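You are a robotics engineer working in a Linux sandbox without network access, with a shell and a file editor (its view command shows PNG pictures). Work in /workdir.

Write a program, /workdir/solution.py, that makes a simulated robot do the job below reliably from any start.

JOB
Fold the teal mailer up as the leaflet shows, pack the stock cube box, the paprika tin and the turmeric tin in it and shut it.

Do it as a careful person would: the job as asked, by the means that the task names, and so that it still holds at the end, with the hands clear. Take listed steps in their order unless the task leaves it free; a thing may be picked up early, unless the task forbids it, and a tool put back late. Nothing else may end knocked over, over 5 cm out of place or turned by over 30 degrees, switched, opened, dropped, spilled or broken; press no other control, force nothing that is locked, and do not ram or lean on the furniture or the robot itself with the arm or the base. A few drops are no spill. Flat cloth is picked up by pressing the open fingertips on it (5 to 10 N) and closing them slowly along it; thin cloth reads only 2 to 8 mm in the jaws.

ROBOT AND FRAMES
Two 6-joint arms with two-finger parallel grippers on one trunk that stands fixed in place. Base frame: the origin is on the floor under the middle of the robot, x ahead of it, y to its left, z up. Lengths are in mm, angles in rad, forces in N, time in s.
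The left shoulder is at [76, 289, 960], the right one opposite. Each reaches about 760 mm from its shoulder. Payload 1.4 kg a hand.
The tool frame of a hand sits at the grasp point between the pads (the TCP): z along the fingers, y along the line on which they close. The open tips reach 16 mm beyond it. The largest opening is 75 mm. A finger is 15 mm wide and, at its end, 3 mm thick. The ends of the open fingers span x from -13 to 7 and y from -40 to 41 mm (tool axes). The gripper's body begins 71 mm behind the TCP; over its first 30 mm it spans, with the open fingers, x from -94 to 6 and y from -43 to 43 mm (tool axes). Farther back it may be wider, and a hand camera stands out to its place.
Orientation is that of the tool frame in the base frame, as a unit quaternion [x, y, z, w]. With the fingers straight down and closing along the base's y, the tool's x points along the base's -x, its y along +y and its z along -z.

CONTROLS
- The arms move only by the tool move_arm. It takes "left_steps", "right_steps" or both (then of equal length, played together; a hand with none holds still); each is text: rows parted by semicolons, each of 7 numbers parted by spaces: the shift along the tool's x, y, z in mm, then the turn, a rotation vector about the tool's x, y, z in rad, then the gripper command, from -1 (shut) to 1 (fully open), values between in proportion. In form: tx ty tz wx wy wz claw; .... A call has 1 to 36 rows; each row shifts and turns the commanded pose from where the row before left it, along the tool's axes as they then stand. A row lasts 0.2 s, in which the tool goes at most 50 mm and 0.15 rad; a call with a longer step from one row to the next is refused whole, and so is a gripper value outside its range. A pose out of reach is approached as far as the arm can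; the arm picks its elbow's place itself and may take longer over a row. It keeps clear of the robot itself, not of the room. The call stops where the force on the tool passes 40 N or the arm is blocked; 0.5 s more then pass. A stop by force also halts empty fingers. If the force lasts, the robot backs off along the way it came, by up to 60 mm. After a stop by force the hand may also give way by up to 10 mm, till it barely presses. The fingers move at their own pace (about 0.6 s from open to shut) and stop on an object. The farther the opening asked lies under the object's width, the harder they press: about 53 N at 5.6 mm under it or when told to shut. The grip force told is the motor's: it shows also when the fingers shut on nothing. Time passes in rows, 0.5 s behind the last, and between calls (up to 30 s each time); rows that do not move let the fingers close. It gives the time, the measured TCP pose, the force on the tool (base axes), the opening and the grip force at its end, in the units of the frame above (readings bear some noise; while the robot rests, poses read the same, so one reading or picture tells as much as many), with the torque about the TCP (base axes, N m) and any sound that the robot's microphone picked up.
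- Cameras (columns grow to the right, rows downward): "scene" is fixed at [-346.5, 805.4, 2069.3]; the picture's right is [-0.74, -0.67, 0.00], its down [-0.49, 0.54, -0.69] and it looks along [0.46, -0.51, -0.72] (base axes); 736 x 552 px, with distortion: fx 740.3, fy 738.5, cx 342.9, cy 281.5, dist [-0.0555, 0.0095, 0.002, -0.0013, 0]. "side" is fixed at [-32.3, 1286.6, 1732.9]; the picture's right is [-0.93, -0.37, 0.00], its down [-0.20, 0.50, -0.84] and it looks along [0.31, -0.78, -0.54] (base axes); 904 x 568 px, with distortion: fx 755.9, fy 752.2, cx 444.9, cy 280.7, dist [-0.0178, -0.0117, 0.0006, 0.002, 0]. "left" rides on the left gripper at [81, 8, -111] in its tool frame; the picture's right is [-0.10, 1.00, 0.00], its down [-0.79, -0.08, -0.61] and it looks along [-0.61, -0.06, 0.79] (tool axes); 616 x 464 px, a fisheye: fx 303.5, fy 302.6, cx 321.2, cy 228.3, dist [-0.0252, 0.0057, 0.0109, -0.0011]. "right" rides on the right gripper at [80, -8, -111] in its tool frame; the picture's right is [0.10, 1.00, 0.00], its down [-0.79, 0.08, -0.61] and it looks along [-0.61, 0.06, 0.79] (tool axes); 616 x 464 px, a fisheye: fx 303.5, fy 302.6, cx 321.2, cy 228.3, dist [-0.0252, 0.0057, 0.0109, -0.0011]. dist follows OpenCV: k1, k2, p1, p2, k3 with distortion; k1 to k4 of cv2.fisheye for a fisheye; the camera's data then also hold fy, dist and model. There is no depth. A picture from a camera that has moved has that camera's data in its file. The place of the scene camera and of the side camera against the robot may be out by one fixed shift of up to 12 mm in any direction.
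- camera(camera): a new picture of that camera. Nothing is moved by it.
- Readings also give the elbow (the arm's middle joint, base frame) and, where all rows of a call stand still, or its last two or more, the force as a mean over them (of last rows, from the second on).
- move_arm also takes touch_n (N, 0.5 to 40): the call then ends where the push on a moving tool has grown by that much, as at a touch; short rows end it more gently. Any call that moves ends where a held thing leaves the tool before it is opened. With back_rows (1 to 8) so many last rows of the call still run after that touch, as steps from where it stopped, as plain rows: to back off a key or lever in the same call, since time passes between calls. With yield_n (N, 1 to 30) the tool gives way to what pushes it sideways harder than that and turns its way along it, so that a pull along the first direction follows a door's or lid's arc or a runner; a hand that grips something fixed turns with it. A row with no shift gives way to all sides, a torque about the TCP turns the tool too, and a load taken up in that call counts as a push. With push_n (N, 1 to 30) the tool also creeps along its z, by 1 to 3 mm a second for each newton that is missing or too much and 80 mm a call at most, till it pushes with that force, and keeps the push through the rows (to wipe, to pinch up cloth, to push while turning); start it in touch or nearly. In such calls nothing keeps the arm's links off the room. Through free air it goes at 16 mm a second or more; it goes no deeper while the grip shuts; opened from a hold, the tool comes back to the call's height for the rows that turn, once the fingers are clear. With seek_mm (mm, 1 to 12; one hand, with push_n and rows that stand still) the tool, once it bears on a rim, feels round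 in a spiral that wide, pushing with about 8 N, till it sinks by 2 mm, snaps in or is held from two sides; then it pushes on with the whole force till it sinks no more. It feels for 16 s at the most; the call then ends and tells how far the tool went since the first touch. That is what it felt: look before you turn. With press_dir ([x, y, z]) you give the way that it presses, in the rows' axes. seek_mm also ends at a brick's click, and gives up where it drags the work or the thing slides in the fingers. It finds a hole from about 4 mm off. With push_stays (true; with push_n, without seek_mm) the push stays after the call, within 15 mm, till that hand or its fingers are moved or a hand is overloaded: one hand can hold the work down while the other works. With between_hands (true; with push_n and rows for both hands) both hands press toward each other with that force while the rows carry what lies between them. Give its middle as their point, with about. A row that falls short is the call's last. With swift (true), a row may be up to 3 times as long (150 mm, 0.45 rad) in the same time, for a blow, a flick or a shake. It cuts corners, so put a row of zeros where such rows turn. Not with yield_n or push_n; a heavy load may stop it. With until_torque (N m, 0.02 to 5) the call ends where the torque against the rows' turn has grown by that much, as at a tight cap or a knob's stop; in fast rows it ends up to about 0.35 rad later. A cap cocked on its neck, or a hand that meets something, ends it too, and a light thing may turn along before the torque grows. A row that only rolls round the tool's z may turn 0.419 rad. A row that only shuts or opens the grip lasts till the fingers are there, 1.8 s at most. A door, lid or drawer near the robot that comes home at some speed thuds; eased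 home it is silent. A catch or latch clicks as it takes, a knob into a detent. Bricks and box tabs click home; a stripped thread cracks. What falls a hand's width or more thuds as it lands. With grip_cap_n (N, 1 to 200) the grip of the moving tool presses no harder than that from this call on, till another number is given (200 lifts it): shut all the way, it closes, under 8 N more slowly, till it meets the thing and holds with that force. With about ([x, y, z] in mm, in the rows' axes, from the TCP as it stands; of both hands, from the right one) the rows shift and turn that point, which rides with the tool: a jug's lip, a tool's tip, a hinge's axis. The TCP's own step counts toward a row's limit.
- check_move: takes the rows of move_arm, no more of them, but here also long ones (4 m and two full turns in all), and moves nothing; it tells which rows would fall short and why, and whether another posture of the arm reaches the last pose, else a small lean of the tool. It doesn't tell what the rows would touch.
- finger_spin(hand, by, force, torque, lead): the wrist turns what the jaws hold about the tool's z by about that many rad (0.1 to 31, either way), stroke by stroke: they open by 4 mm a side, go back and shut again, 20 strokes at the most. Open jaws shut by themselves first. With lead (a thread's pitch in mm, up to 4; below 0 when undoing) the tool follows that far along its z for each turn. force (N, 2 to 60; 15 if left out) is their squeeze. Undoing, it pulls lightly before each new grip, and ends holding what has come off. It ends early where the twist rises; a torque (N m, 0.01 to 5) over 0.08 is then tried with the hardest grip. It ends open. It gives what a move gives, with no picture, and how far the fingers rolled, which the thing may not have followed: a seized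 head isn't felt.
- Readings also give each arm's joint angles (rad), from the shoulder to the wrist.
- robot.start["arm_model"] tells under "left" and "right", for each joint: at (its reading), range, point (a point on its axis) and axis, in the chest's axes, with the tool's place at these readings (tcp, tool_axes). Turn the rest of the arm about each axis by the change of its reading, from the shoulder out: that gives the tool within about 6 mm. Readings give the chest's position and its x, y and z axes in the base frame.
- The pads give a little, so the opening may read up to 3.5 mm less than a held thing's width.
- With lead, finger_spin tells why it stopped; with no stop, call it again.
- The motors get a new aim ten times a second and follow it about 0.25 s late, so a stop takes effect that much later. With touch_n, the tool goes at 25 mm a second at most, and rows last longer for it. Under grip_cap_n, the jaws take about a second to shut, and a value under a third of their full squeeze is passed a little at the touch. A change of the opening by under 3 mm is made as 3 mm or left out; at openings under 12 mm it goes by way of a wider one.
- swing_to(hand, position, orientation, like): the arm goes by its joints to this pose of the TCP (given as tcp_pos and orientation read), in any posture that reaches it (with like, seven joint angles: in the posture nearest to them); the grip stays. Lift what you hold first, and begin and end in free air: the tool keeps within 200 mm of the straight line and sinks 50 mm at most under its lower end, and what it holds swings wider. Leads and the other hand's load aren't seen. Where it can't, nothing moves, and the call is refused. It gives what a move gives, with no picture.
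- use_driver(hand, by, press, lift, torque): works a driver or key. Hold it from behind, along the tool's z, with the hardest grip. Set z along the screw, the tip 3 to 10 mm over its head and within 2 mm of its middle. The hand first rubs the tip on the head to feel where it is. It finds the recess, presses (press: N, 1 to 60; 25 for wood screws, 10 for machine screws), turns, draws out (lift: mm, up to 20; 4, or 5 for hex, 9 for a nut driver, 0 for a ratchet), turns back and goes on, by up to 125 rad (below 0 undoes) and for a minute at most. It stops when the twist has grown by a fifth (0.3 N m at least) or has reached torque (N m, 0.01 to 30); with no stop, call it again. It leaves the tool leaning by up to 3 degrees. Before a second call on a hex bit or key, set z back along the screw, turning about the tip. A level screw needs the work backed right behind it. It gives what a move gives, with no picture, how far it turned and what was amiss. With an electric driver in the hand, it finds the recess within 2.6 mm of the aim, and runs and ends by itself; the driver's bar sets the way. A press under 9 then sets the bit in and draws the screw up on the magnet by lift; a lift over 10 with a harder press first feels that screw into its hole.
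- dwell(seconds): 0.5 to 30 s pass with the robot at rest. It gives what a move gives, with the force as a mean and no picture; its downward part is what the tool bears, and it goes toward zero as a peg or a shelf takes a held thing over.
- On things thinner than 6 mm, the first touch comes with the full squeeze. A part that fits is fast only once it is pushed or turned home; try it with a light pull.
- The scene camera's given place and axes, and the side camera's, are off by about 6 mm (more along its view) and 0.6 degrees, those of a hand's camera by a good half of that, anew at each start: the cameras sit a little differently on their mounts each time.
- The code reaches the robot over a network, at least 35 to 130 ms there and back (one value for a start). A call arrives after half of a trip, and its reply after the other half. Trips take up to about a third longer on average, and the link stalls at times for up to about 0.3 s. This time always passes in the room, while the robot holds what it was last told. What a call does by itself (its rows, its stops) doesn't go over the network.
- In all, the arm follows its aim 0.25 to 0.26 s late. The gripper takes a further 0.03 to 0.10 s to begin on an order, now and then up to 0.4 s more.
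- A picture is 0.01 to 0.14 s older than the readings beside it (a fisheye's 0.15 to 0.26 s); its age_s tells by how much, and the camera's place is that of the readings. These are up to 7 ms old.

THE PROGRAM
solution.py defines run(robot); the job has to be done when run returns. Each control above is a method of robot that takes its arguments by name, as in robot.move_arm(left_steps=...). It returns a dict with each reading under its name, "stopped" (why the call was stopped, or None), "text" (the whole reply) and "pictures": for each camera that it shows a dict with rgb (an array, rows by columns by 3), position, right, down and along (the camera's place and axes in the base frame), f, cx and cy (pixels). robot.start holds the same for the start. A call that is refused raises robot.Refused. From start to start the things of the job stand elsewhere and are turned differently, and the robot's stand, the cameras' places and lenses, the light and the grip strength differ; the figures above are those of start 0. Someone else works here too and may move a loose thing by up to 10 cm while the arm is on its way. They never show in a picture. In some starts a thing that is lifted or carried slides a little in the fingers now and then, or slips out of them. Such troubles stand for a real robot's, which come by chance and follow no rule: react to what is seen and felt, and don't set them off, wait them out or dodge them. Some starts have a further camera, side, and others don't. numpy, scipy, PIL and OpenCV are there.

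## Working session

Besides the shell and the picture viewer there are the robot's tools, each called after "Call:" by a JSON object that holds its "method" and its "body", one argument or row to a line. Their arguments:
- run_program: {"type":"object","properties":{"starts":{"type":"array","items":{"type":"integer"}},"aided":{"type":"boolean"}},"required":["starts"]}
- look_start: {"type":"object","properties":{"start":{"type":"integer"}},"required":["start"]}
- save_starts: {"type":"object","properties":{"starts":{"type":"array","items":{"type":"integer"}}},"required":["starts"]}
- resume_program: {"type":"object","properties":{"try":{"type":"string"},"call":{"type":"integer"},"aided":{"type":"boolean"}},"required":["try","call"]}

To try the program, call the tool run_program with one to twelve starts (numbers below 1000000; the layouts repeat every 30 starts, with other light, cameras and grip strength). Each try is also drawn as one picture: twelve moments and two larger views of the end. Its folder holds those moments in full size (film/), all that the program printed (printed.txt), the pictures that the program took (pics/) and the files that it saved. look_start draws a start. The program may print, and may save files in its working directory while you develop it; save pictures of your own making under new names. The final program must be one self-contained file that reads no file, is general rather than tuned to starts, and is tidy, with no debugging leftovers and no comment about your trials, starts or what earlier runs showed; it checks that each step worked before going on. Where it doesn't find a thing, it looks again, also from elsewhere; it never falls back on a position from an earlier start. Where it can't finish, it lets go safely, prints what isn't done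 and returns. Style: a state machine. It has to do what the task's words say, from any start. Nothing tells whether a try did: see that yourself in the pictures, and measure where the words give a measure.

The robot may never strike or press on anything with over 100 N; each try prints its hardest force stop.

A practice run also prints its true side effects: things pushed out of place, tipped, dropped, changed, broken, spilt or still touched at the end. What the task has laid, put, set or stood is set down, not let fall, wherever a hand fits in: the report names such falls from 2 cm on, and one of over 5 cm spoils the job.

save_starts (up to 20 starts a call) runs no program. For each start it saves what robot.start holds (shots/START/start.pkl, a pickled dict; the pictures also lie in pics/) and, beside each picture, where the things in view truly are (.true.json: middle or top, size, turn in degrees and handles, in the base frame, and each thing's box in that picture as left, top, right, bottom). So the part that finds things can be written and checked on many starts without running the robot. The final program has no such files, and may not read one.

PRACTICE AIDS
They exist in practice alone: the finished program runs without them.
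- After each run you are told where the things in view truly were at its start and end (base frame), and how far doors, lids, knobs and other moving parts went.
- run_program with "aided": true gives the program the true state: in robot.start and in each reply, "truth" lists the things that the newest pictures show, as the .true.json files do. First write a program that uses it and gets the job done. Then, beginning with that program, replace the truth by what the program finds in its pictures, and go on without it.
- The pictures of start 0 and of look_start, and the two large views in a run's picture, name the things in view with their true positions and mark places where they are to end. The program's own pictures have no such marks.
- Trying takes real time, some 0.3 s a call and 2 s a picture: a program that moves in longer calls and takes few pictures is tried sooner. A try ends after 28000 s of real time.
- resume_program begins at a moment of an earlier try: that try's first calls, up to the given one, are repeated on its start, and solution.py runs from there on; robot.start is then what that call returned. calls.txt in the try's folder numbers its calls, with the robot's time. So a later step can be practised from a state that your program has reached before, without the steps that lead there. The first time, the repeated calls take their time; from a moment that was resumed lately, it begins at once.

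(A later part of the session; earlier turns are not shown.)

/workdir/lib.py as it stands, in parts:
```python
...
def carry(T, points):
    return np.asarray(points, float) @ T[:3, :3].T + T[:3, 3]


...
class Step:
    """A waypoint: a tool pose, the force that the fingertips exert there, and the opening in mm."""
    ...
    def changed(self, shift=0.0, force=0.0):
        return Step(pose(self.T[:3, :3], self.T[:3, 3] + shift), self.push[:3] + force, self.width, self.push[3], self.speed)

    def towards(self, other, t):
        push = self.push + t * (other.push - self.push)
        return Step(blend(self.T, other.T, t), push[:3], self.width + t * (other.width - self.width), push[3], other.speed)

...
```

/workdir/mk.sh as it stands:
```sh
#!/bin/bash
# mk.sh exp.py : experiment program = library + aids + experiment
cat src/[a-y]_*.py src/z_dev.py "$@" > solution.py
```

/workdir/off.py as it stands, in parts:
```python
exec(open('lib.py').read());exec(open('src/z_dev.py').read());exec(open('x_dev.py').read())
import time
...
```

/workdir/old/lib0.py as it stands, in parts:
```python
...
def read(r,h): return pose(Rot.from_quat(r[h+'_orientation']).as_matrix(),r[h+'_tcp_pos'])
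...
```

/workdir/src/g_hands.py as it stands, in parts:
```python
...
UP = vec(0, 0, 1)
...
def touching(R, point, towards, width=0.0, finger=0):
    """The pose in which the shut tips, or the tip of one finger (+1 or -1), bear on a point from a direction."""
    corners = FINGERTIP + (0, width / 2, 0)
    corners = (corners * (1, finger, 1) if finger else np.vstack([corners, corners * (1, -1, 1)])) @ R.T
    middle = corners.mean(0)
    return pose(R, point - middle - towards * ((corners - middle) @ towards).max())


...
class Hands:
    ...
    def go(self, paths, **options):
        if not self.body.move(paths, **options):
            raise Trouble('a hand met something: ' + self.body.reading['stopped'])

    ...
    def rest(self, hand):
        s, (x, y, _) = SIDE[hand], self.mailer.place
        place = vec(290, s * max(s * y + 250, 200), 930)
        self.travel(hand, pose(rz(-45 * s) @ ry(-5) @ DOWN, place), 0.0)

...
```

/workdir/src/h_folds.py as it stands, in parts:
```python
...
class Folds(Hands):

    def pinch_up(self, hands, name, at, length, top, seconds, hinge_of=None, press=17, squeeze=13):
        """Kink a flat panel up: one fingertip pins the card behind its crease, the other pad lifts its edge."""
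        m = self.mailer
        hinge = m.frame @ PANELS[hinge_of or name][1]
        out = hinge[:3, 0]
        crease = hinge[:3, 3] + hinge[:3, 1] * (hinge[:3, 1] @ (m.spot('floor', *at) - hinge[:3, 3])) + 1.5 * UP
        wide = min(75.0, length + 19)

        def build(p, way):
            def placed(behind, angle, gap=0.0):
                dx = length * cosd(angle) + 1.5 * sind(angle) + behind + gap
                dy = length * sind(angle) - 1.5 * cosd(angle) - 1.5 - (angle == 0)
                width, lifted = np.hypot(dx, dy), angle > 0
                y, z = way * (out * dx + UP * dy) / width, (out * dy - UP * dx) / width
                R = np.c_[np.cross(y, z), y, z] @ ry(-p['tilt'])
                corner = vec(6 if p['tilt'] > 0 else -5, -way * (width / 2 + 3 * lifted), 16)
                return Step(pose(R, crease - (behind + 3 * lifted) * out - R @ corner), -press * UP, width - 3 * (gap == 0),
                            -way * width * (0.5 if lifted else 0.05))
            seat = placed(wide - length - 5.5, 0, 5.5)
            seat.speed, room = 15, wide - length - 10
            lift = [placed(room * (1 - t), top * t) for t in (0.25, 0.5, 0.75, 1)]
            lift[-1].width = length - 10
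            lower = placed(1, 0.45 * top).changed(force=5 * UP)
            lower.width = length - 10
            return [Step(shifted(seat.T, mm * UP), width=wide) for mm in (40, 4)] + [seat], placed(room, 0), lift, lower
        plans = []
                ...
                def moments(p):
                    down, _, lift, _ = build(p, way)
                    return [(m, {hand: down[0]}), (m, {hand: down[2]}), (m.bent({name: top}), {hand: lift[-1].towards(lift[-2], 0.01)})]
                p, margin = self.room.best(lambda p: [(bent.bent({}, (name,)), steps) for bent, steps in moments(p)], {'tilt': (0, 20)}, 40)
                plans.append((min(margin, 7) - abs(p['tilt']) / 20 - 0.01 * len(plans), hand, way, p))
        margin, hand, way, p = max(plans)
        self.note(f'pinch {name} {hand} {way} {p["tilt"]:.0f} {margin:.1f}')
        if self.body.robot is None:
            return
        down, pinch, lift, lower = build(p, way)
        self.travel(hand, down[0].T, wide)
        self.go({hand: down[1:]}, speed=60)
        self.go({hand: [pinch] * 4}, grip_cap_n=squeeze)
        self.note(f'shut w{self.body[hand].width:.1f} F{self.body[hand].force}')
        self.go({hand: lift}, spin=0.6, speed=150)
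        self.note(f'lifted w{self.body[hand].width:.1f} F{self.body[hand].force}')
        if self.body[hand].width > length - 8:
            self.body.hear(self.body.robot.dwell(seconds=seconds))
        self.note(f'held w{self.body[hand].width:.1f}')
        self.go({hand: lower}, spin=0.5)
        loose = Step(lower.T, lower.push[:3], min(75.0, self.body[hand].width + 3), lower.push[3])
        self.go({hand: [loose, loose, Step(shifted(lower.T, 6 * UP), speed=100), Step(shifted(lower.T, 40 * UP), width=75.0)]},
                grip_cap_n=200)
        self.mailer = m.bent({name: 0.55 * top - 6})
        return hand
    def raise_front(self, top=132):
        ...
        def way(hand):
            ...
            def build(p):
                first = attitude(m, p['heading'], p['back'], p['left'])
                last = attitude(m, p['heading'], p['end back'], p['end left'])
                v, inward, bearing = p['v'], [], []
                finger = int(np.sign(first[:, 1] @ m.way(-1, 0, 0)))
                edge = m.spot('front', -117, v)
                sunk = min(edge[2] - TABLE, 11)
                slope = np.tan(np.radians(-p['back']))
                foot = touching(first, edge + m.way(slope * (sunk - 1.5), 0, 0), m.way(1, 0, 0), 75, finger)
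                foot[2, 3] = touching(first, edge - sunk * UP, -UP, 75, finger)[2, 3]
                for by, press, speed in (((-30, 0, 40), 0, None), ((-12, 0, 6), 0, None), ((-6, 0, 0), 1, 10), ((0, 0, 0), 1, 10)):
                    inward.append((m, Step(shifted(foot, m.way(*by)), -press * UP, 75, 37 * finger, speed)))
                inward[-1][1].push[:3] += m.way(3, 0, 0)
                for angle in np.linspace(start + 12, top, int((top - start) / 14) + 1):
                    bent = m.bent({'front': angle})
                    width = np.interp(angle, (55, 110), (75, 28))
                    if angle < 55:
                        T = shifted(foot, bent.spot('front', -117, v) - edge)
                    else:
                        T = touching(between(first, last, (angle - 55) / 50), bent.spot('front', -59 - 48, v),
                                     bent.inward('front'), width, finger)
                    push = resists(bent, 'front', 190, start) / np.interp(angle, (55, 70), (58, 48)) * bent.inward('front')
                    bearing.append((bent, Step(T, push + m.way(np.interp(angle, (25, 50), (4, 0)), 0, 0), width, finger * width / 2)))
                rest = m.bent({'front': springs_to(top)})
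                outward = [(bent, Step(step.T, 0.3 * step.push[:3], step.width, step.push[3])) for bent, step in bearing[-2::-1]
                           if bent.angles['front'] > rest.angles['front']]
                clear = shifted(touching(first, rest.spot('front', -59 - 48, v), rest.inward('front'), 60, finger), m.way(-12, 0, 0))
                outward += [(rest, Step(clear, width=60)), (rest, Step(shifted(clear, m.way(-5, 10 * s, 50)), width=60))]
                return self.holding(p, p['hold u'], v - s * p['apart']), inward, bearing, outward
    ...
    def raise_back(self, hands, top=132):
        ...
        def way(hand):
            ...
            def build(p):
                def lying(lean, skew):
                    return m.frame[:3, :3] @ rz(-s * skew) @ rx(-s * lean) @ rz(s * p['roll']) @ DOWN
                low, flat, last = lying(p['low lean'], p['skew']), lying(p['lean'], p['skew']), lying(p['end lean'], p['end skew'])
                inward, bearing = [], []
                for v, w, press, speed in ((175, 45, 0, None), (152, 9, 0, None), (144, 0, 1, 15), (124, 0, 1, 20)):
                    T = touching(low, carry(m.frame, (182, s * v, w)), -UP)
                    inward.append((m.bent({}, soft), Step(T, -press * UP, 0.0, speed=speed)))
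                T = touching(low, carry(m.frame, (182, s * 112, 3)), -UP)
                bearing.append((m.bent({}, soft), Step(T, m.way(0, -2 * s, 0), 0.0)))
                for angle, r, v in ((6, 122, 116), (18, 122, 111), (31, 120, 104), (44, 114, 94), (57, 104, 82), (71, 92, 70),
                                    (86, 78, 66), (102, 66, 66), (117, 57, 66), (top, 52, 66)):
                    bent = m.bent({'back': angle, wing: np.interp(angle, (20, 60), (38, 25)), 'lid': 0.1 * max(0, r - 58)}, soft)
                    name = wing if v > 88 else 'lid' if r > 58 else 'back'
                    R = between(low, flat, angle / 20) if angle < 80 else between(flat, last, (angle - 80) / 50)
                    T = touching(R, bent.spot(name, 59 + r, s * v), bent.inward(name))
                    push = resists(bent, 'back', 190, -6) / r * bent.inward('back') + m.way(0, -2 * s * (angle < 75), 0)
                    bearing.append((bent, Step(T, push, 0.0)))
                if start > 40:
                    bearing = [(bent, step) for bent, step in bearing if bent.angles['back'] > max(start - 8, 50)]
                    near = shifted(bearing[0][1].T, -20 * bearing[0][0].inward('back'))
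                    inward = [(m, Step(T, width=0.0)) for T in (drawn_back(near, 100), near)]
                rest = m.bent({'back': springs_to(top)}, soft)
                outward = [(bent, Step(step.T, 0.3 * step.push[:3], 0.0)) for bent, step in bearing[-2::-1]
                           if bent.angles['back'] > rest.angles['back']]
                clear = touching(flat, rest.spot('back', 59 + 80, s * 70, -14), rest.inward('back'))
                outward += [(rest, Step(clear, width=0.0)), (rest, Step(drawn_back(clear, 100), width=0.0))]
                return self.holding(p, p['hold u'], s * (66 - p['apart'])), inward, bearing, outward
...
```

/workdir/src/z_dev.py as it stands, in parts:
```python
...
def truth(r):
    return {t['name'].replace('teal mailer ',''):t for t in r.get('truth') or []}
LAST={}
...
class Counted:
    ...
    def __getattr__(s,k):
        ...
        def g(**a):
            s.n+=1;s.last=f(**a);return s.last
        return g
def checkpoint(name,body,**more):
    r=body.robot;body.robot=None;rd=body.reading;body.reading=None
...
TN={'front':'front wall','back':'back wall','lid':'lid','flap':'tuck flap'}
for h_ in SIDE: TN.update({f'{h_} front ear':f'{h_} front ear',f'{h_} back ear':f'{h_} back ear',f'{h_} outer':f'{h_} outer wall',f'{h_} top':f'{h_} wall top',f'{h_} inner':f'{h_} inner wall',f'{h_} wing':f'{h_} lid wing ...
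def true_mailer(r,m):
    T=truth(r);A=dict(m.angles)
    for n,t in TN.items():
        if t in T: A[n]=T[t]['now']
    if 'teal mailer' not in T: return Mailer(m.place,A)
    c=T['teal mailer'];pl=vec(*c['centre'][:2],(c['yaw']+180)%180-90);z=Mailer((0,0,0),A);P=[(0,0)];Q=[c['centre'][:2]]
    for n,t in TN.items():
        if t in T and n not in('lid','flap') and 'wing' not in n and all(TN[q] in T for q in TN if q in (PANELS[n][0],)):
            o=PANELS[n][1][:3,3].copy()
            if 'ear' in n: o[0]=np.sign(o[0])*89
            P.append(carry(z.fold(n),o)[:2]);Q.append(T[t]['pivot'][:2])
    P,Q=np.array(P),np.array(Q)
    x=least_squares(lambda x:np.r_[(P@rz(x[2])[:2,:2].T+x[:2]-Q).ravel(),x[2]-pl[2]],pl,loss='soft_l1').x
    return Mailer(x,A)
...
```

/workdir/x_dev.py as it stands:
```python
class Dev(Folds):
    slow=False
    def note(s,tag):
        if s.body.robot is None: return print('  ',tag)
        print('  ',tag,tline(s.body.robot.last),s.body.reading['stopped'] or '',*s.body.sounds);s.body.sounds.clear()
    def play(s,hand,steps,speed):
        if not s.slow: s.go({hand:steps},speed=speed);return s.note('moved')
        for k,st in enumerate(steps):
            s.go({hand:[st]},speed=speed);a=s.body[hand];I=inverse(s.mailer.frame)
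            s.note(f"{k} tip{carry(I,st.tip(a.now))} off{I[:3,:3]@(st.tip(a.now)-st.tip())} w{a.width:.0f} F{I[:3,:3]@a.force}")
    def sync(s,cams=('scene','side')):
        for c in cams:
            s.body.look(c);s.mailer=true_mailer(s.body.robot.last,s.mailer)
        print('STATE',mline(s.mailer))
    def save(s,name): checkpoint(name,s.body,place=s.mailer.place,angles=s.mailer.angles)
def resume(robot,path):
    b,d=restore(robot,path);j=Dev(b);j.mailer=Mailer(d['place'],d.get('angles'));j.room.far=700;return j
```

```bash
cd /workdir; python - <<'E'
p='src/h_folds.py';s=open(p).read()
s=s.replace("press=17, squeeze=13","press=18, squeeze=10")
s=s.replace("self.go({hand: [pinch] * 4}, grip_cap_n=squeeze)","self.go({hand: [pinch] * 4}, grip_cap_n=15)")
s=s.replace("self.go({hand: lift}, spin=0.6, speed=150)","self.go({hand: lift}, spin=0.4, grip_cap_n=squeeze)")
s=s.replace("""            lift = [placed(room * (1 - t), top * t) for t in (0.25, 0.5, 0.75, 1)]
            lift[-1].width = length - 10
            lower = placed(1, 0.45 * top).changed(force=5 * UP)
            lower.width = length - 10
""","""            lift = [placed(room * (1 - top * t / 50), top * t) for t in (0.25, 0.5, 0.75, 1)]
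            lower = placed(room * (1 - top / 50), 0.45 * top).changed(force=6 * UP)
            for step in lift + [lower]:
                step.width = length - 12
""")
s=s.replace("{hand: lift[-1].towards(lift[-2], 0.01)}","{hand: Step(lift[-1].T, width=length + 6)}").replace("width > length - 8","width > length - 9")
s=s.replace("""                T = touching(low, carry(m.frame, (182, s * 112, 3)), -UP)
                bearing.append((m.bent({}, soft), Step(T, m.way(0, -2 * s, 0), 0.0)))
                for angle, r, v in ((6, 122, 116), (18, 122, 111), (31, 120, 104), (44, 114, 94), (57, 104, 82), (71, 92, 70),
                                    (86, 78, 66), (102, 66, 66), (117, 57, 66), (top, 52, 66)):
                    bent = m.bent({'back': angle, wing: np.interp(angle, (20, 60), (38, 25)), 'lid': 0.1 * max(0, r - 58)}, soft)
                    name = wing if v > 88 else 'lid' if r > 58 else 'back'
""","""                for v, push in ((104, 2), (86, 3.5)):
                    T = touching(low, carry(m.frame, (174, s * v, 1)), -UP)
                    bearing.append((m.bent({}, soft + ('lid', 'flap')), Step(T, m.way(0, -push * s, 0), 0.0)))
                for angle, r, v in ((10, 114, 82), (24, 112, 80), (39, 108, 78), (55, 102, 74), (71, 92, 68),
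                                    (86, 78, 66), (102, 66, 66), (117, 57, 66), (top, 52, 66)):
                    bent = m.bent({'back': angle, wing: 30, 'lid': 0.1 * max(0, r - 58)}, soft + ('lid',) * (angle < 75))
                    name = 'lid' if r > 58 else 'back'
""").replace("carry(m.frame, (182, s * v, w))","carry(m.frame, (174, s * v, w))")
s=s.replace("((-6, 0, 0), 1, 10), ((0, 0, 0), 1, 10))","((-7, 0, 0), 3, 10), ((2, 0, 0), 3, 10))").replace("inward[-1][1].push[:3] += m.way(3, 0, 0)","inward[-1][1].push[:3] += m.way(5, 0, 0)")
open(p,'w').write(s)
p='src/z_dev.py';s=open(p).read()
s=s.replace("""def true_mailer(r,m):
    T=truth(r);A=dict(m.angles)
    for n,t in TN.items():
        if t in T: A[n]=T[t]['now']""","""def true_mailer(r,m):
    T=truth(r);A=dict(m.angles)
    for n,t in TN.items():
        if t in T: A[n]=T[t]['now']
        elif t in LAST: A[n]=LAST[t]""")
s=s.replace("""            s.n+=1;s.last=f(**a);return s.last""","""            s.n+=1;s.last=f(**a)
            if k!='camera': LAST.clear()
            LAST.update({n:t['now'] for n,t in truth(s.last).items() if 'now' in t});return s.last""")
open(p,'w').write(s)
p='x_dev.py';s=open(p).read()
s=s.replace("cams=('scene','side')","cams=('left','right','scene','side')")
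open(p,'w').write(s)
E
cat > e.py <<'E'
def run(robot):
    j=resume(robot,'035_start11/ck_wing.pkl');j.sync(['side'])
    j.raise_back(['left']);j.rest('left');j.rest('right');j.sync();j.save('back')
    h=j.pinch_up(['left'],'front',(-59,35),58,23,5);j.rest(h);j.sync(['side']);j.save('set')
    j.raise_front();j.rest('left');j.rest('right');j.sync();j.save('front')
E
./mk.sh x_dev.py e.py
```

```text
(no output)
```

Call:
{"method": "resume_program", "body": {
  "try": "035_start11",
  "call": 52,
  "aided": true
}}

```text
start 11: the program crashed; ended at 164 s after 41 calls; force stops 0; side effects: kit box is still touched; kit box front is still touched; picture: runs/036_start11/film.png
truly, at the start (base frame, mm): teal mailer middle [364.0, 84.0, 741.0], turned -96.0 degrees; stock cube box middle [683.0, -249.0, 762.0], turned -71.0 degrees; teal mailer inside top [368.0, 84.0, 743.0], turned -96.0 degrees; paprika tin middle [603.0, -277.0, 762.0], turned -71.0 degrees; turmeric tin middle [523.0, -305.0, 762.0], turned -71.0 degrees; teal mailer front wall middle [277.0, 93.0, 741.0], turned to 0.0 degrees (shut 90.0, open 0.0); teal mailer right front ear middle [265.0, -27.0, 741.0], turned to -0.0 degrees (shut 90.0, open 0.0); teal mailer right outer wall middle [351.0, -43.0, 741.0], turned to -0.0 degrees (shut 90.0, open 0.0); teal mailer right wall top middle [347.0, -75.0, 741.0], turned to 0.0 degrees (shut 90.0, open 0.0); teal mailer right inner wall middle [344.0, -107.0, 741.0], turned to 0.0 degrees (shut 90.0, open 0.0); teal mailer left front ear middle [290.0, 214.0, 741.0], turned to -0.0 degrees (shut 90.0, open 0.0); teal mailer back wall middle [452.0, 75.0, 741.0], turned to -0.0 degrees (shut 90.0, open 0.0); teal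 mailer right back ear middle [437.0, -45.0, 741.0], turned to 0.0 degrees (shut 90.0, open 0.0); teal mailer left outer wall middle [377.0, 211.0, 741.0], turned to -0.0 degrees (shut 90.0, open 0.0); teal mailer left wall top middle [381.0, 243.0, 741.0], turned to 0.0 degrees (shut 90.0, open 0.0); teal mailer left back ear middle [463.0, 195.0, 741.0], turned to 0.0 degrees (shut 90.0, open 0.0)
truly, at the end (base frame, mm): teal mailer middle [377.0, 97.0, 742.0], turned -101.0 degrees; stock cube box middle [683.0, -249.0, 762.0], turned -71.0 degrees; teal mailer inside top [381.0, 97.0, 743.0], turned -101.0 degrees; paprika tin middle [603.0, -277.0, 762.0], turned -71.0 degrees; turmeric tin middle [523.0, -305.0, 762.0], turned -71.0 degrees; teal mailer back wall middle [443.0, 84.0, 769.0], turned to 73.8 degrees (shut 90.0, open 0.0); teal mailer front wall middle [294.0, 114.0, 753.0], turned to 24.2 degrees (shut 90.0, open 0.0); teal mailer left front ear middle [318.0, 232.0, 753.0], turned to 0.2 degrees (shut 90.0, open 0.0); teal mailer lid middle [467.0, 79.0, 852.0], turned to 0.0 degrees (shut 90.0, open 0.0); teal mailer right back ear middle [419.0, -34.0, 768.0], turned to -0.6 degrees (shut 90.0, open 0.0); teal mailer right outer wall middle [352.0, -28.0, 742.0], turned to 0.5 degrees (shut 90.0, open 0.0); teal mailer left back ear middle [467.0, 203.0, 768.0], turned to -0.6 degrees (shut 90.0, open 0.0); teal mailer left outer wall middle [402.0, 222.0, 742.0], turned to 0.2 degrees (shut 90.0, open 0.0); teal mailer left lid wing middle [479.0, 185.0, 856.0], turned to 25.6 degrees (shut 90.0, open 0.0); teal mailer right lid wing middle [446.0, -27.0, 854.0], turned to 0.1 degrees (shut 90.0, open 0.0); teal mailer right front ear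 middle [271.0, -5.0, 753.0], turned to 0.0 degrees (shut 90.0, open 0.0)
truly, parts that move: teal mailer front wall turns from 90 (shut) to 0 (open) degrees: 0 at the start, 0 to 24.2 on the way, 24.2 at the end; teal mailer right front ear turns from 90 (shut) to 0 (open) degrees: -0 at the start, -0 to 0.1 on the way, 0 at the end; teal mailer right outer wall turns from 90 (shut) to 0 (open) degrees: -0 at the start, -0 to 0.7 on the way, 0.5 at the end; teal mailer right wall top turns from 90 (shut) to 0 (open) degrees: 0 at the start, 0 to 0 on the way, -0 at the end; teal mailer right inner wall turns from 90 (shut) to 0 (open) degrees: 0 at the start, 0 to 0 on the way, -0 at the end; teal mailer left front ear turns from 90 (shut) to 0 (open) degrees: -0 at the start, -0 to 0.2 on the way, 0.2 at the end; teal mailer back wall turns from 90 (shut) to 0 (open) degrees: -0 at the start, -0.1 to 134.4 on the way, 73.8 at the end; teal mailer right back ear turns from 90 (shut) to 0 (open) degrees: 0 at the start, -0.6 to 0 on the way, -0.6 at the end
 B=100.5 lid=3.1 wL=25.7 
   9.6 lag -10 [7. 7. 7.] push [-5.7 -1.4 -3.5] slid [ 3. -2.] M(377,93,741,-11,t0) B=119.3 lid=1.5 wL=25.7 
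   10.6 lag -9 [7. 7. 5.] push [-4.5 -0.4 -3.9] slid [ 3. -2.] M(377,93,741,-11,t0) B=134.2 wL=25.7 
   11.0 lag -3 [3. 5. 2.] push [-3.4  0.6 -3.7] slid [ 3. -2.] M(377,93,741,-11,t0) B=134.4 wL=25.7 
   held M(377,93,741,-11,t0) B=134.4 wL=25.7 
STATE (377.1,92.6,-10.7) B=76 eRB=-1 wL=26
CHECKPOINT back call 78
   pinch front left -1 2 6.9 M(377,93,741,-11,t0) wL=25.7 
   shut w64.3 F[-0.1 -2.7 16.5] M(374,94,741,-11,t0) B=76.0 
   lifted w50.0 F[ 0.8 -1.3 13.1] M(374,94,741,-10,t0) F=5.1 B=75.5 wL=25.7 
   held w46.6 M(373,94,741,-10,t0) F=5.1 B=75.5 wL=25.7 
STATE (373.4,93.8,-10.4) F=7 B=76 eRB=-1 wL=26
CHECKPOINT set call 87
   plan left 6.6 heading=-88 back=-30 left=1 end back=-36 end left=25 v=37 hold u=18 apart=21 hold heading=82 hold back=-1 hold left=-39 M(373,94,741,-10,t0) wL=25.7 
   moved M(374,94,741,-10,t0) F=5.1 B=75.3 wL=25.7 
   1.0 lag -1 [ 8. -1. -1.] push [4.8 0.  2.2] slid [2. 2.] M(375,95,741,-11,t0) F=15.2 B=74.8 wL=25.7 
Traceback (most recent call last):
  File "solution.py", line 1130, in run
    j.raise_front();j.rest('left');j.rest('right');j.sync();j.save('front')
    ~~~~~~~~~~~~~^^
  File "solution.py", line 995, in raise_front
    self.fold([way('left'), way('right')], 8)
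    ~~~~~~~~~^^^^^^^^^^^^^^^^^^^^^^^^^^^^^^^^
  File "solution.py", line 850, in fold
    slid = self.bear(hand, [step for _, step in inward[-1:] + bearing], down[2])
  File "solution.py", line 867, in bear
    self.go({hand: step, OTHER[hand]: hold.changed(force=capped(-0.5 * step.push[:3] * LEVEL, 0.25 * HOLDING))}, speed=60)
    ~~~~~~~^^^^^^^^^^^^^^^^^^^^^^^^^^^^^^^^^^^^^^^^^^^^^^^^^^^^^^^^^^^^^^^^^^^^^^^^^^^^^^^^^^^^^^^^^^^^^^^^^^^^^^^^^^^^^^^
  File "solution.py", line 804, in go
    if not self.body.move(paths, **options):
           ~~~~~~~~~~~~~~^^^^^^^^^^^^^^^^^^
  File "solution.py", line 439, in move
    return self.play(rows, **options)
           ~~~~~~~~~^^^^^^^^^^^^^^^^^
  File "solution.py", line 411, in play
    raise Trouble(short[0])
<run_path>.Trouble: left hand out of reach, approached as far as the arm can: row 2 (row 2: the arm would meet the other arm; short by 11.0 mm and 0.017 rad)
```

```bash
cd /workdir; head -20 runs/036_start11/printed.txt | cut -c1-150
```

```text
STATE (375.5,96.3,-6.7) wL=18
   plan left -2.7 low lean=52 lean=68 skew=-19 roll=-2 end lean=54 end skew=-3 hold u=6 apart=33 hold heading=99 hold back=-48 hold left=-15 M(376,96,
   moved M(376,96,741,-7,t0) wL=17.8 
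   1.0 lag 1 [ 2. -1.  1.] push [-0. -2.  0.] slid [ 0. -0.] M(376,96,741,-7,t0) wL=39.1 
   2.0 lag -1 [1. 1. 2.] push [ 0.3 -3.6  0.2] slid [ 1. -0.] M(376,95,741,-9,t0) wL=54.5 
   3.0 lag 5 [ 1. -0.  5.] push [ 0.1 -1.7  1.8] slid [ 1. -0.] M(376,95,741,-9,t0) B=7.5 lid=1.8 wL=49.1 
   4.0 lag 5 [-1. -2.  5.] push [-0.8 -1.7  3.4] slid [ 1. -0.] M(377,95,741,-9,t0) B=18.7 lid=6.2 wL=43.5 
   4.9 lag 4 [-4. -4.  2.] push [-2.  -2.   3.6] slid [ 1. -0.] M(377,95,741,-9,t0) B=33.4 lid=6.5 wL=43.0 
   5.9 lag 7 [-8. -9. -1.] push [-3.6 -2.6  2.8] slid [ 1. -0.] M(377,95,741,-9,t0) B=49.5 lid=6.5 wL=41.7 
   6.8 lag 10 [-9. -7. -5.] push [-5.  -3.8  1. ] slid [ 2. -2.] M(377,93,741,-11,t0) B=64.3 lid=6.8 wL=38.3 
   7.6 lag -0 [-0. -3.  1.] push [-6.1 -2.8 -1.6] slid [ 3. -2.] M(377,93,741,-11,t0) B=82.3 lid=6.3 wL=26.6 
   8.6 lag -3 [1. 1. 3.] push [-6.1 -1.8 -2.7] slid [ 2. -2.] M(377,93,741,-11,t0) B=100.5 lid=3.1 wL=25.7 
   9.6 lag -10 [7. 7. 7.] push [-5.7 -1.4 -3.5] slid [ 3. -2.] M(377,93,741,-11,t0) B=119.3 lid=1.5 wL=25.7 
   10.6 lag -9 [7. 7. 5.] push [-4.5 -0.4 -3.9] slid [ 3. -2.] M(377,93,741,-11,t0) B=134.2 wL=25.7 
   11.0 lag -3 [3. 5. 2.] push [-3.4  0.6 -3.7] slid [ 3. -2.] M(377,93,741,-11,t0) B=134.4 wL=25.7 
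   held M(377,93,741,-11,t0) B=134.4 wL=25.7 
STATE (377.1,92.6,-10.7) B=76 eRB=-1 wL=26
CHECKPOINT back call 78
   pinch front left -1 2 6.9 M(377,93,741,-11,t0) wL=25.7 
   shut w64.3 F[-0.1 -2.7 16.5] M(374,94,741,-11,t0) B=76.0 
```

```bash
cd /workdir; ls; wc -l src/*.py *.py; cat mk.sh
```

```text
e.py
g1.py
g2.py
g3.py
guard_data.pkl
guard_fit.pkl
lib.py
mk.sh
mont.py
off.py
old
parts.py
pics
rect.py
runs
shots
solution.py
src
start0
summ.py
top.py
x_cal.py
x_dev.py
x_pin2.py
x_pin3.py
x_pinch.py
x_util.py
   151 src/a_geom.py
   122 src/b_cam.py
   175 src/c_arm.py
    69 src/d_flat.py
    96 src/e_model.py
   145 src/f_room.py
   123 src/g_hands.py
   154 src/h_folds.py
    73 src/z_dev.py
     5 e.py
    27 g1.py
    25 g2.py
    32 g3.py
  1032 lib.py
    10 mont.py
    14 off.py
    25 parts.py
    11 rect.py
  1130 solution.py
    12 summ.py
    20 top.py
    21 x_cal.py
    17 x_dev.py
    26 x_pin2.py
    23 x_pin3.py
    21 x_pinch.py
     9 x_util.py
  3568 total
#!/bin/bash
# mk.sh exp.py : experiment program = library + aids + experiment
cat src/[a-y]_*.py src/z_dev.py "$@" > solution.py
```

```bash
cd /workdir; cat src/a_geom.py src/c_arm.py src/e_model.py
```

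```text
import numpy as np
import cv2
from scipy.ndimage import map_coordinates
from scipy.optimize import least_squares
from scipy.spatial import ConvexHull
from scipy.spatial.transform import Rotation


# ---------------------------------------------------------------- geometry

def vec(*values):
    return np.array(values, float)


def unit(v):
    return np.asarray(v, float) / np.linalg.norm(v)


def turn(rotvec):
    return cv2.Rodrigues(np.asarray(rotvec, float))[0]


def rotvec(R):
    return Rotation.from_matrix(R).as_rotvec()


def rx(degrees):
    return turn([np.radians(degrees), 0, 0])


def ry(degrees):
    return turn([0, np.radians(degrees), 0])


def rz(degrees):
    return turn([0, 0, np.radians(degrees)])


def pose(R=None, p=(0, 0, 0)):
    T = np.eye(4)
    if R is not None:
        T[:3, :3] = R
    T[:3, 3] = p
    return T


def nudge(x):
    """The pose made of a shift x[:3] and a rotation vector x[3:6]."""
    return pose(turn(x[3:6]), x[:3])


def inverse(T):
    return pose(T[:3, :3].T, -T[:3, :3].T @ T[:3, 3])


def carry(T, points):
    return np.asarray(points, float) @ T[:3, :3].T + T[:3, 3]


def blend(A, B, t):
    w = rotvec(A[:3, :3].T @ B[:3, :3])
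    return pose(A[:3, :3] @ turn(w * t), A[:3, 3] * (1 - t) + B[:3, 3] * t)


def apart(A, B):
    """Distance in mm and angle in rad between two poses."""
    cosine = (np.trace(A[:3, :3].T @ B[:3, :3]) - 1) / 2
    return np.linalg.norm(A[:3, 3] - B[:3, 3]), np.arccos(np.clip(cosine, -1, 1))


def sind(degrees):
    return np.sin(np.radians(degrees))


def cosd(degrees):
    return np.cos(np.radians(degrees))


# ---------------------------------------------------------------- kinematics

SIDE = {'left': 1, 'right': -1}
OTHER = {'left': 'right', 'right': 'left'}
DOWN = np.diag([-1.0, 1.0, -1.0])
TIP = vec(0, 0, 16)
LIMITS = np.array([[-2.583, 3.019], [-1.536, 2.059], [0.42, 3.054],
                   [-1.536, 1.536], [0.035, 3.107], [-2.059, 2.059]])


class Chain:
    """One arm as built: joint axes with all joints at zero, and both ways of solving it."""

    def __init__(self, side):
        y = 300.0 * side
        self.side = side
        self.shoulder = vec(60, y, 960)
        self.points = np.array([[60, y, 919], [80, y, 960], [80, y, 1224],
                                [20, y, 1469], [20, y, 1543], [20, y, 1543]])
        self.axes = np.array([[0, 0, -side], [0, 1, 0], [0, 1, 0],
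                              [0, 1, 0], [-side, 0, 0], [0, 1, 0]], float)
        self.tool = pose(np.array([[1, 0, 0], [0, 0, -side], [0, side, 0]]),
                         [64, y - 166.3 * side, 1543])

    def links(self, q):
        """How each link has moved from where it is with all joints at zero."""
        T, moved = np.eye(4), []
        for p, a, angle in zip(self.points, self.axes, q):
            R = turn(a * angle)
            T = T @ pose(R, p - R @ p)
            moved.append(T)
        return np.array(moved)

    def forward(self, q):
        """The tool's pose, and a point on each joint's axis with its direction."""
        moved = self.links(q)
        R = moved[:, :3, :3]
        return (moved[5] @ self.tool, (R @ self.points[..., None])[..., 0] + moved[:, :3, 3],
                (R @ self.axes[..., None])[..., 0])

    def solve(self, T):
        """Joint angles for a tool pose; beyond reach the elbow comes out past its limit."""
        x, z, upper, lower = T[:3, 0], T[:3, 2], 264.0, 252.24
        wrist = T[:3, 3] - 44 * x - 166.3 * z - self.shoulder
        heading = np.arctan2(wrist[1], wrist[0])
        out = vec(np.cos(heading), np.sin(heading), 0)
        lean = np.arccos(np.clip(-self.side * (z[1] * out[0] - z[0] * out[1]), -1, 1))
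        pitch = np.arctan2(z @ out, z[2]) % (2 * np.pi)
        r, h = wrist @ out - 20 - 74 * np.sin(pitch), wrist[2] - 74 * np.cos(pitch)
        cosine = (r * r + h * h - upper ** 2 - lower ** 2) / (2 * upper * lower)
        bend = np.arccos(max(cosine, -1)) if cosine <= 1 else 1 - cosine
        lift = np.arctan2(r, h) - np.arctan2(lower * np.sin(bend), upper + lower * np.cos(bend))
        elbow = bend + np.arctan2(60, 245)
        level = out * np.cos(pitch) - vec(0, 0, np.sin(pitch))
        roll = -self.side * np.arctan2(-T[:3, 1] @ level, level @ x)
        return vec(-self.side * heading, lift, elbow, pitch - lift - elbow, lean, roll)

    def load(self, q):
        """Roughly the torque of the arm's own weight on each joint, in N m."""
        T, points, axes = self.forward(q)
        masses = ((1, (points[1] + points[2]) / 2, 1.2), (2, (points[2] + points[3]) / 2, 0.9),
                  (3, points[4], 0.8), (5, carry(T, (-34, 0, -96)), 0.75))
        torque = np.zeros(6)
        for last, at, kg in masses:
            arm = at - points[:last + 1]
            a = axes[:last + 1]
            torque[:last + 1] += 0.00981 * kg * (a[:, 1] * arm[:, 0] - a[:, 0] * arm[:, 1])
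        return torque


def leeway(q):
    """How far the nearest joint is from its limit, in rad."""
    return min((q - LIMITS[:, 0]).min(), (LIMITS[:, 1] - q).min())


# ---------------------------------------------------------------- arms

FRICTION = np.radians([0.22, 0.72, 0.42, 0.30, 0.38, 0.32])
STIFFNESS = vec(80, 80, 80, 40, 15, 15)
FLEX = np.radians([0.04, 0.04, 0.04, 0.3, 0.6, 0.6])
ERROR_SIZE = np.r_[np.radians([1.0, 1.5, 1.5, 3, 3, 5]), [4, 4, 4], np.radians([0.5, 0.5, 0.5]),
                   np.radians([0.01, 0.1, 0.2, 0.4, 0.4, 0.1]), np.radians([0.08] * 6)]


class Trouble(Exception):
    """A step did not work out."""


class Arm:
    """One arm with its calibration. Poses are true poses; joint angles are the motors' readings."""

    def __init__(self, hand, reading):
        self.hand = hand
        self.chain = Chain(SIDE[hand])
        self.errors = np.zeros(len(ERROR_SIZE))
        self.mount = MOUNTS[hand]
        self.note(reading)
        self.rebase()
        self.claw = float(np.clip(self.width / 37.5 - 1, -1, 1))

    def note(self, reading):
        self.read = pose(Rotation.from_quat(reading[self.hand + '_orientation']).as_matrix(),
                         reading[self.hand + '_tcp_pos'])
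        self.q = np.delete(reading[self.hand + '_joint angles'], 2)
        self.width = reading[self.hand + '_gripper_width']
        self.force = vec(*reading[self.hand + '_ft_force'])

    def rebase(self):
        """Take the place where the arm stands for its command."""
        self.sent, self.aim = self.read, self.q.copy()
        self.lead, self.push, self.torque = np.zeros(6), np.zeros(4), np.zeros(6)

    def strain(self):
        """On which side of its play each joint lies, from -1 to 1."""
        return np.clip((self.chain.solve(self.sent) - self.q - self.torque / STIFFNESS) / (0.5 * FRICTION), -1, 1)

    def stand(self, errors):
        return pose(p=self.chain.shoulder) @ nudge(errors[6:12]) @ pose(p=-self.chain.shoulder)

    def true_pose(self, q, strain, errors=None, load=None):
        e = self.errors if errors is None else errors
        load = self.chain.load(q) if load is None else load
        return self.stand(e) @ self.chain.forward(q + e[:6] + e[12:18] * load + e[18:] * strain)[0]

    def joints_for(self, T):
        e = self.errors
        q = self.chain.solve(inverse(self.stand(e)) @ T) - e[:6]
        return q - e[12:18] * self.chain.load(q)

    @property
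    def now(self):
        return self.true_pose(self.q - FLEX * self.torque, self.strain())

    @property
    def meant(self):
        return self.true_pose(self.aim, np.zeros(6))

    def order(self, q, push):
        """The pose to command so that the joints come to q while the fingertips push with a force."""
        self.lead = np.clip(self.lead + (q - self.aim) / np.radians(0.12), -1, 1)
        self.aim, self.push = q, push
        T, points, axes = self.chain.forward(q)
        self.torque = np.cross(axes, carry(T, TIP + (0, push[3], 0)) - points) @ push[:3] / 1000
        return self.chain.forward(q + (FRICTION - self.errors[18:]) * self.lead + self.torque * (1 / STIFFNESS + FLEX))[0]


class Step:
    """A waypoint: a tool pose, the force that the fingertips exert there, and the opening in mm."""

    def __init__(self, T, push=(0, 0, 0), width=None, offset=0.0, speed=None):
        self.T, self.push, self.width, self.speed = T, vec(*push, offset), width, speed

    def changed(self, shift=0.0, force=0.0):
        return Step(pose(self.T[:3, :3], self.T[:3, 3] + shift), self.push[:3] + force, self.width, self.push[3], self.speed)

    def towards(self, other, t):
        push = self.push + t * (other.push - self.push)
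        return Step(blend(self.T, other.T, t), push[:3], self.width + t * (other.width - self.width), push[3], other.speed)

    def tip(self, T=None):
        return carry(self.T if T is None else T, TIP + (0, self.push[3], 0))


class Body:
    """Both arms, moved along paths of true poses."""

    def __init__(self, robot):
        self.robot = robot
        self.reading = robot.start
        self.arms = {hand: Arm(hand, robot.start) for hand in SIDE}
        self.sounds = []

    def __getitem__(self, hand):
        return self.arms[hand]

    def hear(self, reading):
        self.reading = reading
        for arm in self.arms.values():
            arm.note(reading)
        self.sounds += [line for line in reading['text'].split('\n') if 'sound' in line or 'heard' in line]

    def play(self, rows, **options):
        """Play rows of (joints, push, claw) for each hand; False if the robot stopped the move."""
        orders = {}
        for hand, path in rows.items():
            orders[hand] = [(self[hand].order(q, push), claw) for q, push, claw in path]
        fine = {hand: [] for hand in rows}
        last = {hand: self[hand].sent for hand in rows}
        for i in range(len(next(iter(orders.values())))):
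            gaps = [apart(last[hand], orders[hand][i][0]) for hand in rows]
            parts = int(max(max(mm / 48, rad / 0.145) for mm, rad in gaps)) + 1
            for hand in rows:
                T, claw = orders[hand][i]
                fine[hand] += [(blend(last[hand], T, (k + 1) / parts), claw) for k in range(parts)]
                last[hand] = T
        for first in range(0, len(next(iter(fine.values()))), 36):
            steps = {}
            for hand, path in fine.items():
                arm, text = self[hand], []
                for T, claw in path[first:first + 36]:
                    D = inverse(arm.sent) @ T
                    text.append(' '.join(f'{v:.5f}' for v in (*D[:3, 3], *rotvec(D[:3, :3]), claw)))
                    arm.sent, arm.claw = T, claw
                steps[hand + '_steps'] = ';'.join(text)
            self.hear(self.robot.move_arm(**steps, **options))
            short = [line for line in self.reading['text'].split('\n') if 'out of reach' in line]
            if self.reading['stopped'] or short:
                for hand in rows:
                    self[hand].rebase()
                if short:
                    raise Trouble(short[0])
                return False
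        return True

    def move(self, paths, speed=90, spin=0.6, by_joints=False, **options):
        """Take hands through lists of waypoints, in step with each other."""
        paths = {hand: [s if isinstance(s, Step) else Step(s) for s in (p if isinstance(p, list) else [p])]
                 for hand, p in paths.items()}
        rows = {hand: [] for hand in paths}
        last = {hand: (self[hand].meant, self[hand].aim, self[hand].push, self[hand].claw) for hand in paths}
        for i in range(max(map(len, paths.values()))):
            goals = {hand: path[min(i, len(path) - 1)] for hand, path in paths.items()}
            count = 1
            for hand, goal in goals.items():
                mm, rad = apart(last[hand][0], goal.T)
                newton = np.linalg.norm((goal.push - last[hand][2])[:3])
                pace = goal.speed or speed
                count = max(count, int(np.ceil(max((mm + newton) / pace, rad / spin, newton / 15) / 0.2)))
            for hand, goal in goals.items():
                T, q, push, claw = last[hand]
                end = self[hand].joints_for(goal.T)
                shut = claw if goal.width is None else float(np.clip(goal.width / 37.5 - 1, -1, 1))
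                for t in np.arange(1, count + 1) / count:
                    joints = q + (end - q) * t if by_joints else self[hand].joints_for(blend(T, goal.T, t))
                    if leeway(joints) < min(0.0, leeway(q)):
                        raise Trouble(f'the {hand} hand cannot reach {np.round(goal.T[:3, 3])}')
                    rows[hand].append((joints, push + (goal.push - push) * t, claw + (shut - claw) * t))
                last[hand] = (goal.T, end, goal.push, shut)
        return self.play(rows, **options)

    def look(self, camera):
        view = View(self.robot.camera(camera=camera)['pictures'][camera])
        view.name = camera
        if camera in SIDE:
            arm = self[camera]
            view.q, view.strain, view.width = arm.q.copy(), arm.strain(), arm.width
            view.pose = arm.now @ arm.mount
        return view


# ---------------------------------------------------------------- the mailer

def mirror(points):
    return [(u, -v) for u, v in points[::-1]]


def cut_panels():
    """Name: parent, hinge and outline of each panel in the flat blank (u to the lid, v to the left)."""
    panels = {}

    def add(name, parent, origin, heading, outline):
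        panels[name] = (parent, pose(rz(heading), (*origin, 1.5)), np.array(outline, float))

    for name, parent, u, half in (
            ('floor', None, 0, [(-59, 98.2), (59, 98.2)]),
            ('front', 'floor', -59, [(-107, 3), (-110, 7), (-117, 10), (-117, 95), (-59, 95)]),
            ('back', 'floor', 59, [(59, 95), (117, 95)]),
            ('lid', 'back', 117, [(117, 88), (231.5, 88)]),
            ('flap', 'lid', 231.5, [(231.5, 83), (265, 83), (277, 77), (283, 63)])):
        add(name, parent, (u, 0), 180 * (u < 0), half + mirror(half))
    ear = [(64, 95), (64, 148), (66, 150), (99, 150), (112, 127), (114.5, 95)]
    for name, parent, v, outline in (
            ('front ear', 'front', 95, [(-u, v) for u, v in ear[::-1]]),
            ('back ear', 'back', 95, ear),
            ('outer', 'floor', 98.2, [(-60, 98.2), (-60, 156.3), (60, 156.3), (60, 98.2)]),
            ('top', 'outer', 156.3, [(-57, 156.3), (-56, 163.2), (56, 163.2), (57, 156.3)]),
            ('inner', 'top', 163.2, [(-56, 163.2), (-53, 219), (53, 219), (56, 163.2)]),
            ('wing', 'lid', 87, [(121, 87), (125, 101), (135, 114), (150, 126), (167, 136), (207, 136), (224, 87)])):
        for hand, s in SIDE.items():
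            add(f'{hand} {name}', parent if parent in panels else f'{hand} {parent}', (0, s * v), 90 * s,
                outline if s > 0 else mirror(outline))
    return panels


PANELS = cut_panels()


def rim(outline, spacing):
    """Points round an outline, with the direction of the edge at each."""
    points, along = [], []
    for a, b in zip(outline, np.roll(outline, -1, 0)):
        count = int(np.ceil(np.linalg.norm(b - a) / spacing))
        points += list(a + np.arange(count)[:, None] / count * (b - a))
        along += [unit(b - a)] * count
    return np.array(points), np.array(along)


def cover(outline, height):
    """Points on an outline and spread over its inside."""
    low, high = outline.min(0), outline.max(0)
    grid = [(u, v) for u in np.arange(low[0] + 9, high[0], 13) for v in np.arange(low[1] + 9, high[1], 13)
            if cv2.pointPolygonTest(outline.astype(np.float32), (float(u), float(v)), True) > 4]
    points = np.vstack([rim(outline, 6)[0], np.reshape(grid, (-1, 2))])
    return np.c_[points, np.full(len(points), height)]


COVERS = {name: cover(panel[2], 1.5) for name, panel in PANELS.items()}


class Mailer:
    """Where the mailer is (x, y, yaw in degrees) and how far each panel is folded."""

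    def __init__(self, place, angles=None, yielding=()):
        self.place, self.yielding = vec(*place), yielding
        self.angles = dict(angles or dict.fromkeys(PANELS, 0.0))
        self.frame = frame_of(self.place)
        self.folds, self.points = {None: self.frame}, None

    def bent(self, changes, yielding=()):
        """The same mailer with other angles; yielding panels are ones that a finger may push aside."""
        return Mailer(self.place, {**self.angles, **changes}, yielding)

    def fold(self, name):
        """The pose that takes a panel from the flat blank to where it is in the room."""
        if name not in self.folds:
            parent, hinge, _ = PANELS[name]
            self.folds[name] = self.fold(parent) @ hinge @ pose(ry(-self.angles[name])) @ inverse(hinge)
        return self.folds[name]

    def spot(self, name, u, v, w=0.0):
        """A point of a panel: w is 0 on its outer face and 3 on its inner face."""
        return carry(self.fold(name), (u, v, w))

    def inward(self, name):
        return self.fold(name)[:3, 2]

    def way(self, u, v, w):
        return self.frame[:3, :3] @ vec(u, v, w)

    def cloud(self):
        if self.points is None:
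            self.points = np.vstack([carry(self.fold(name), COVERS[name]) for name in PANELS
                                     if name not in self.yielding])
        return self.points
```

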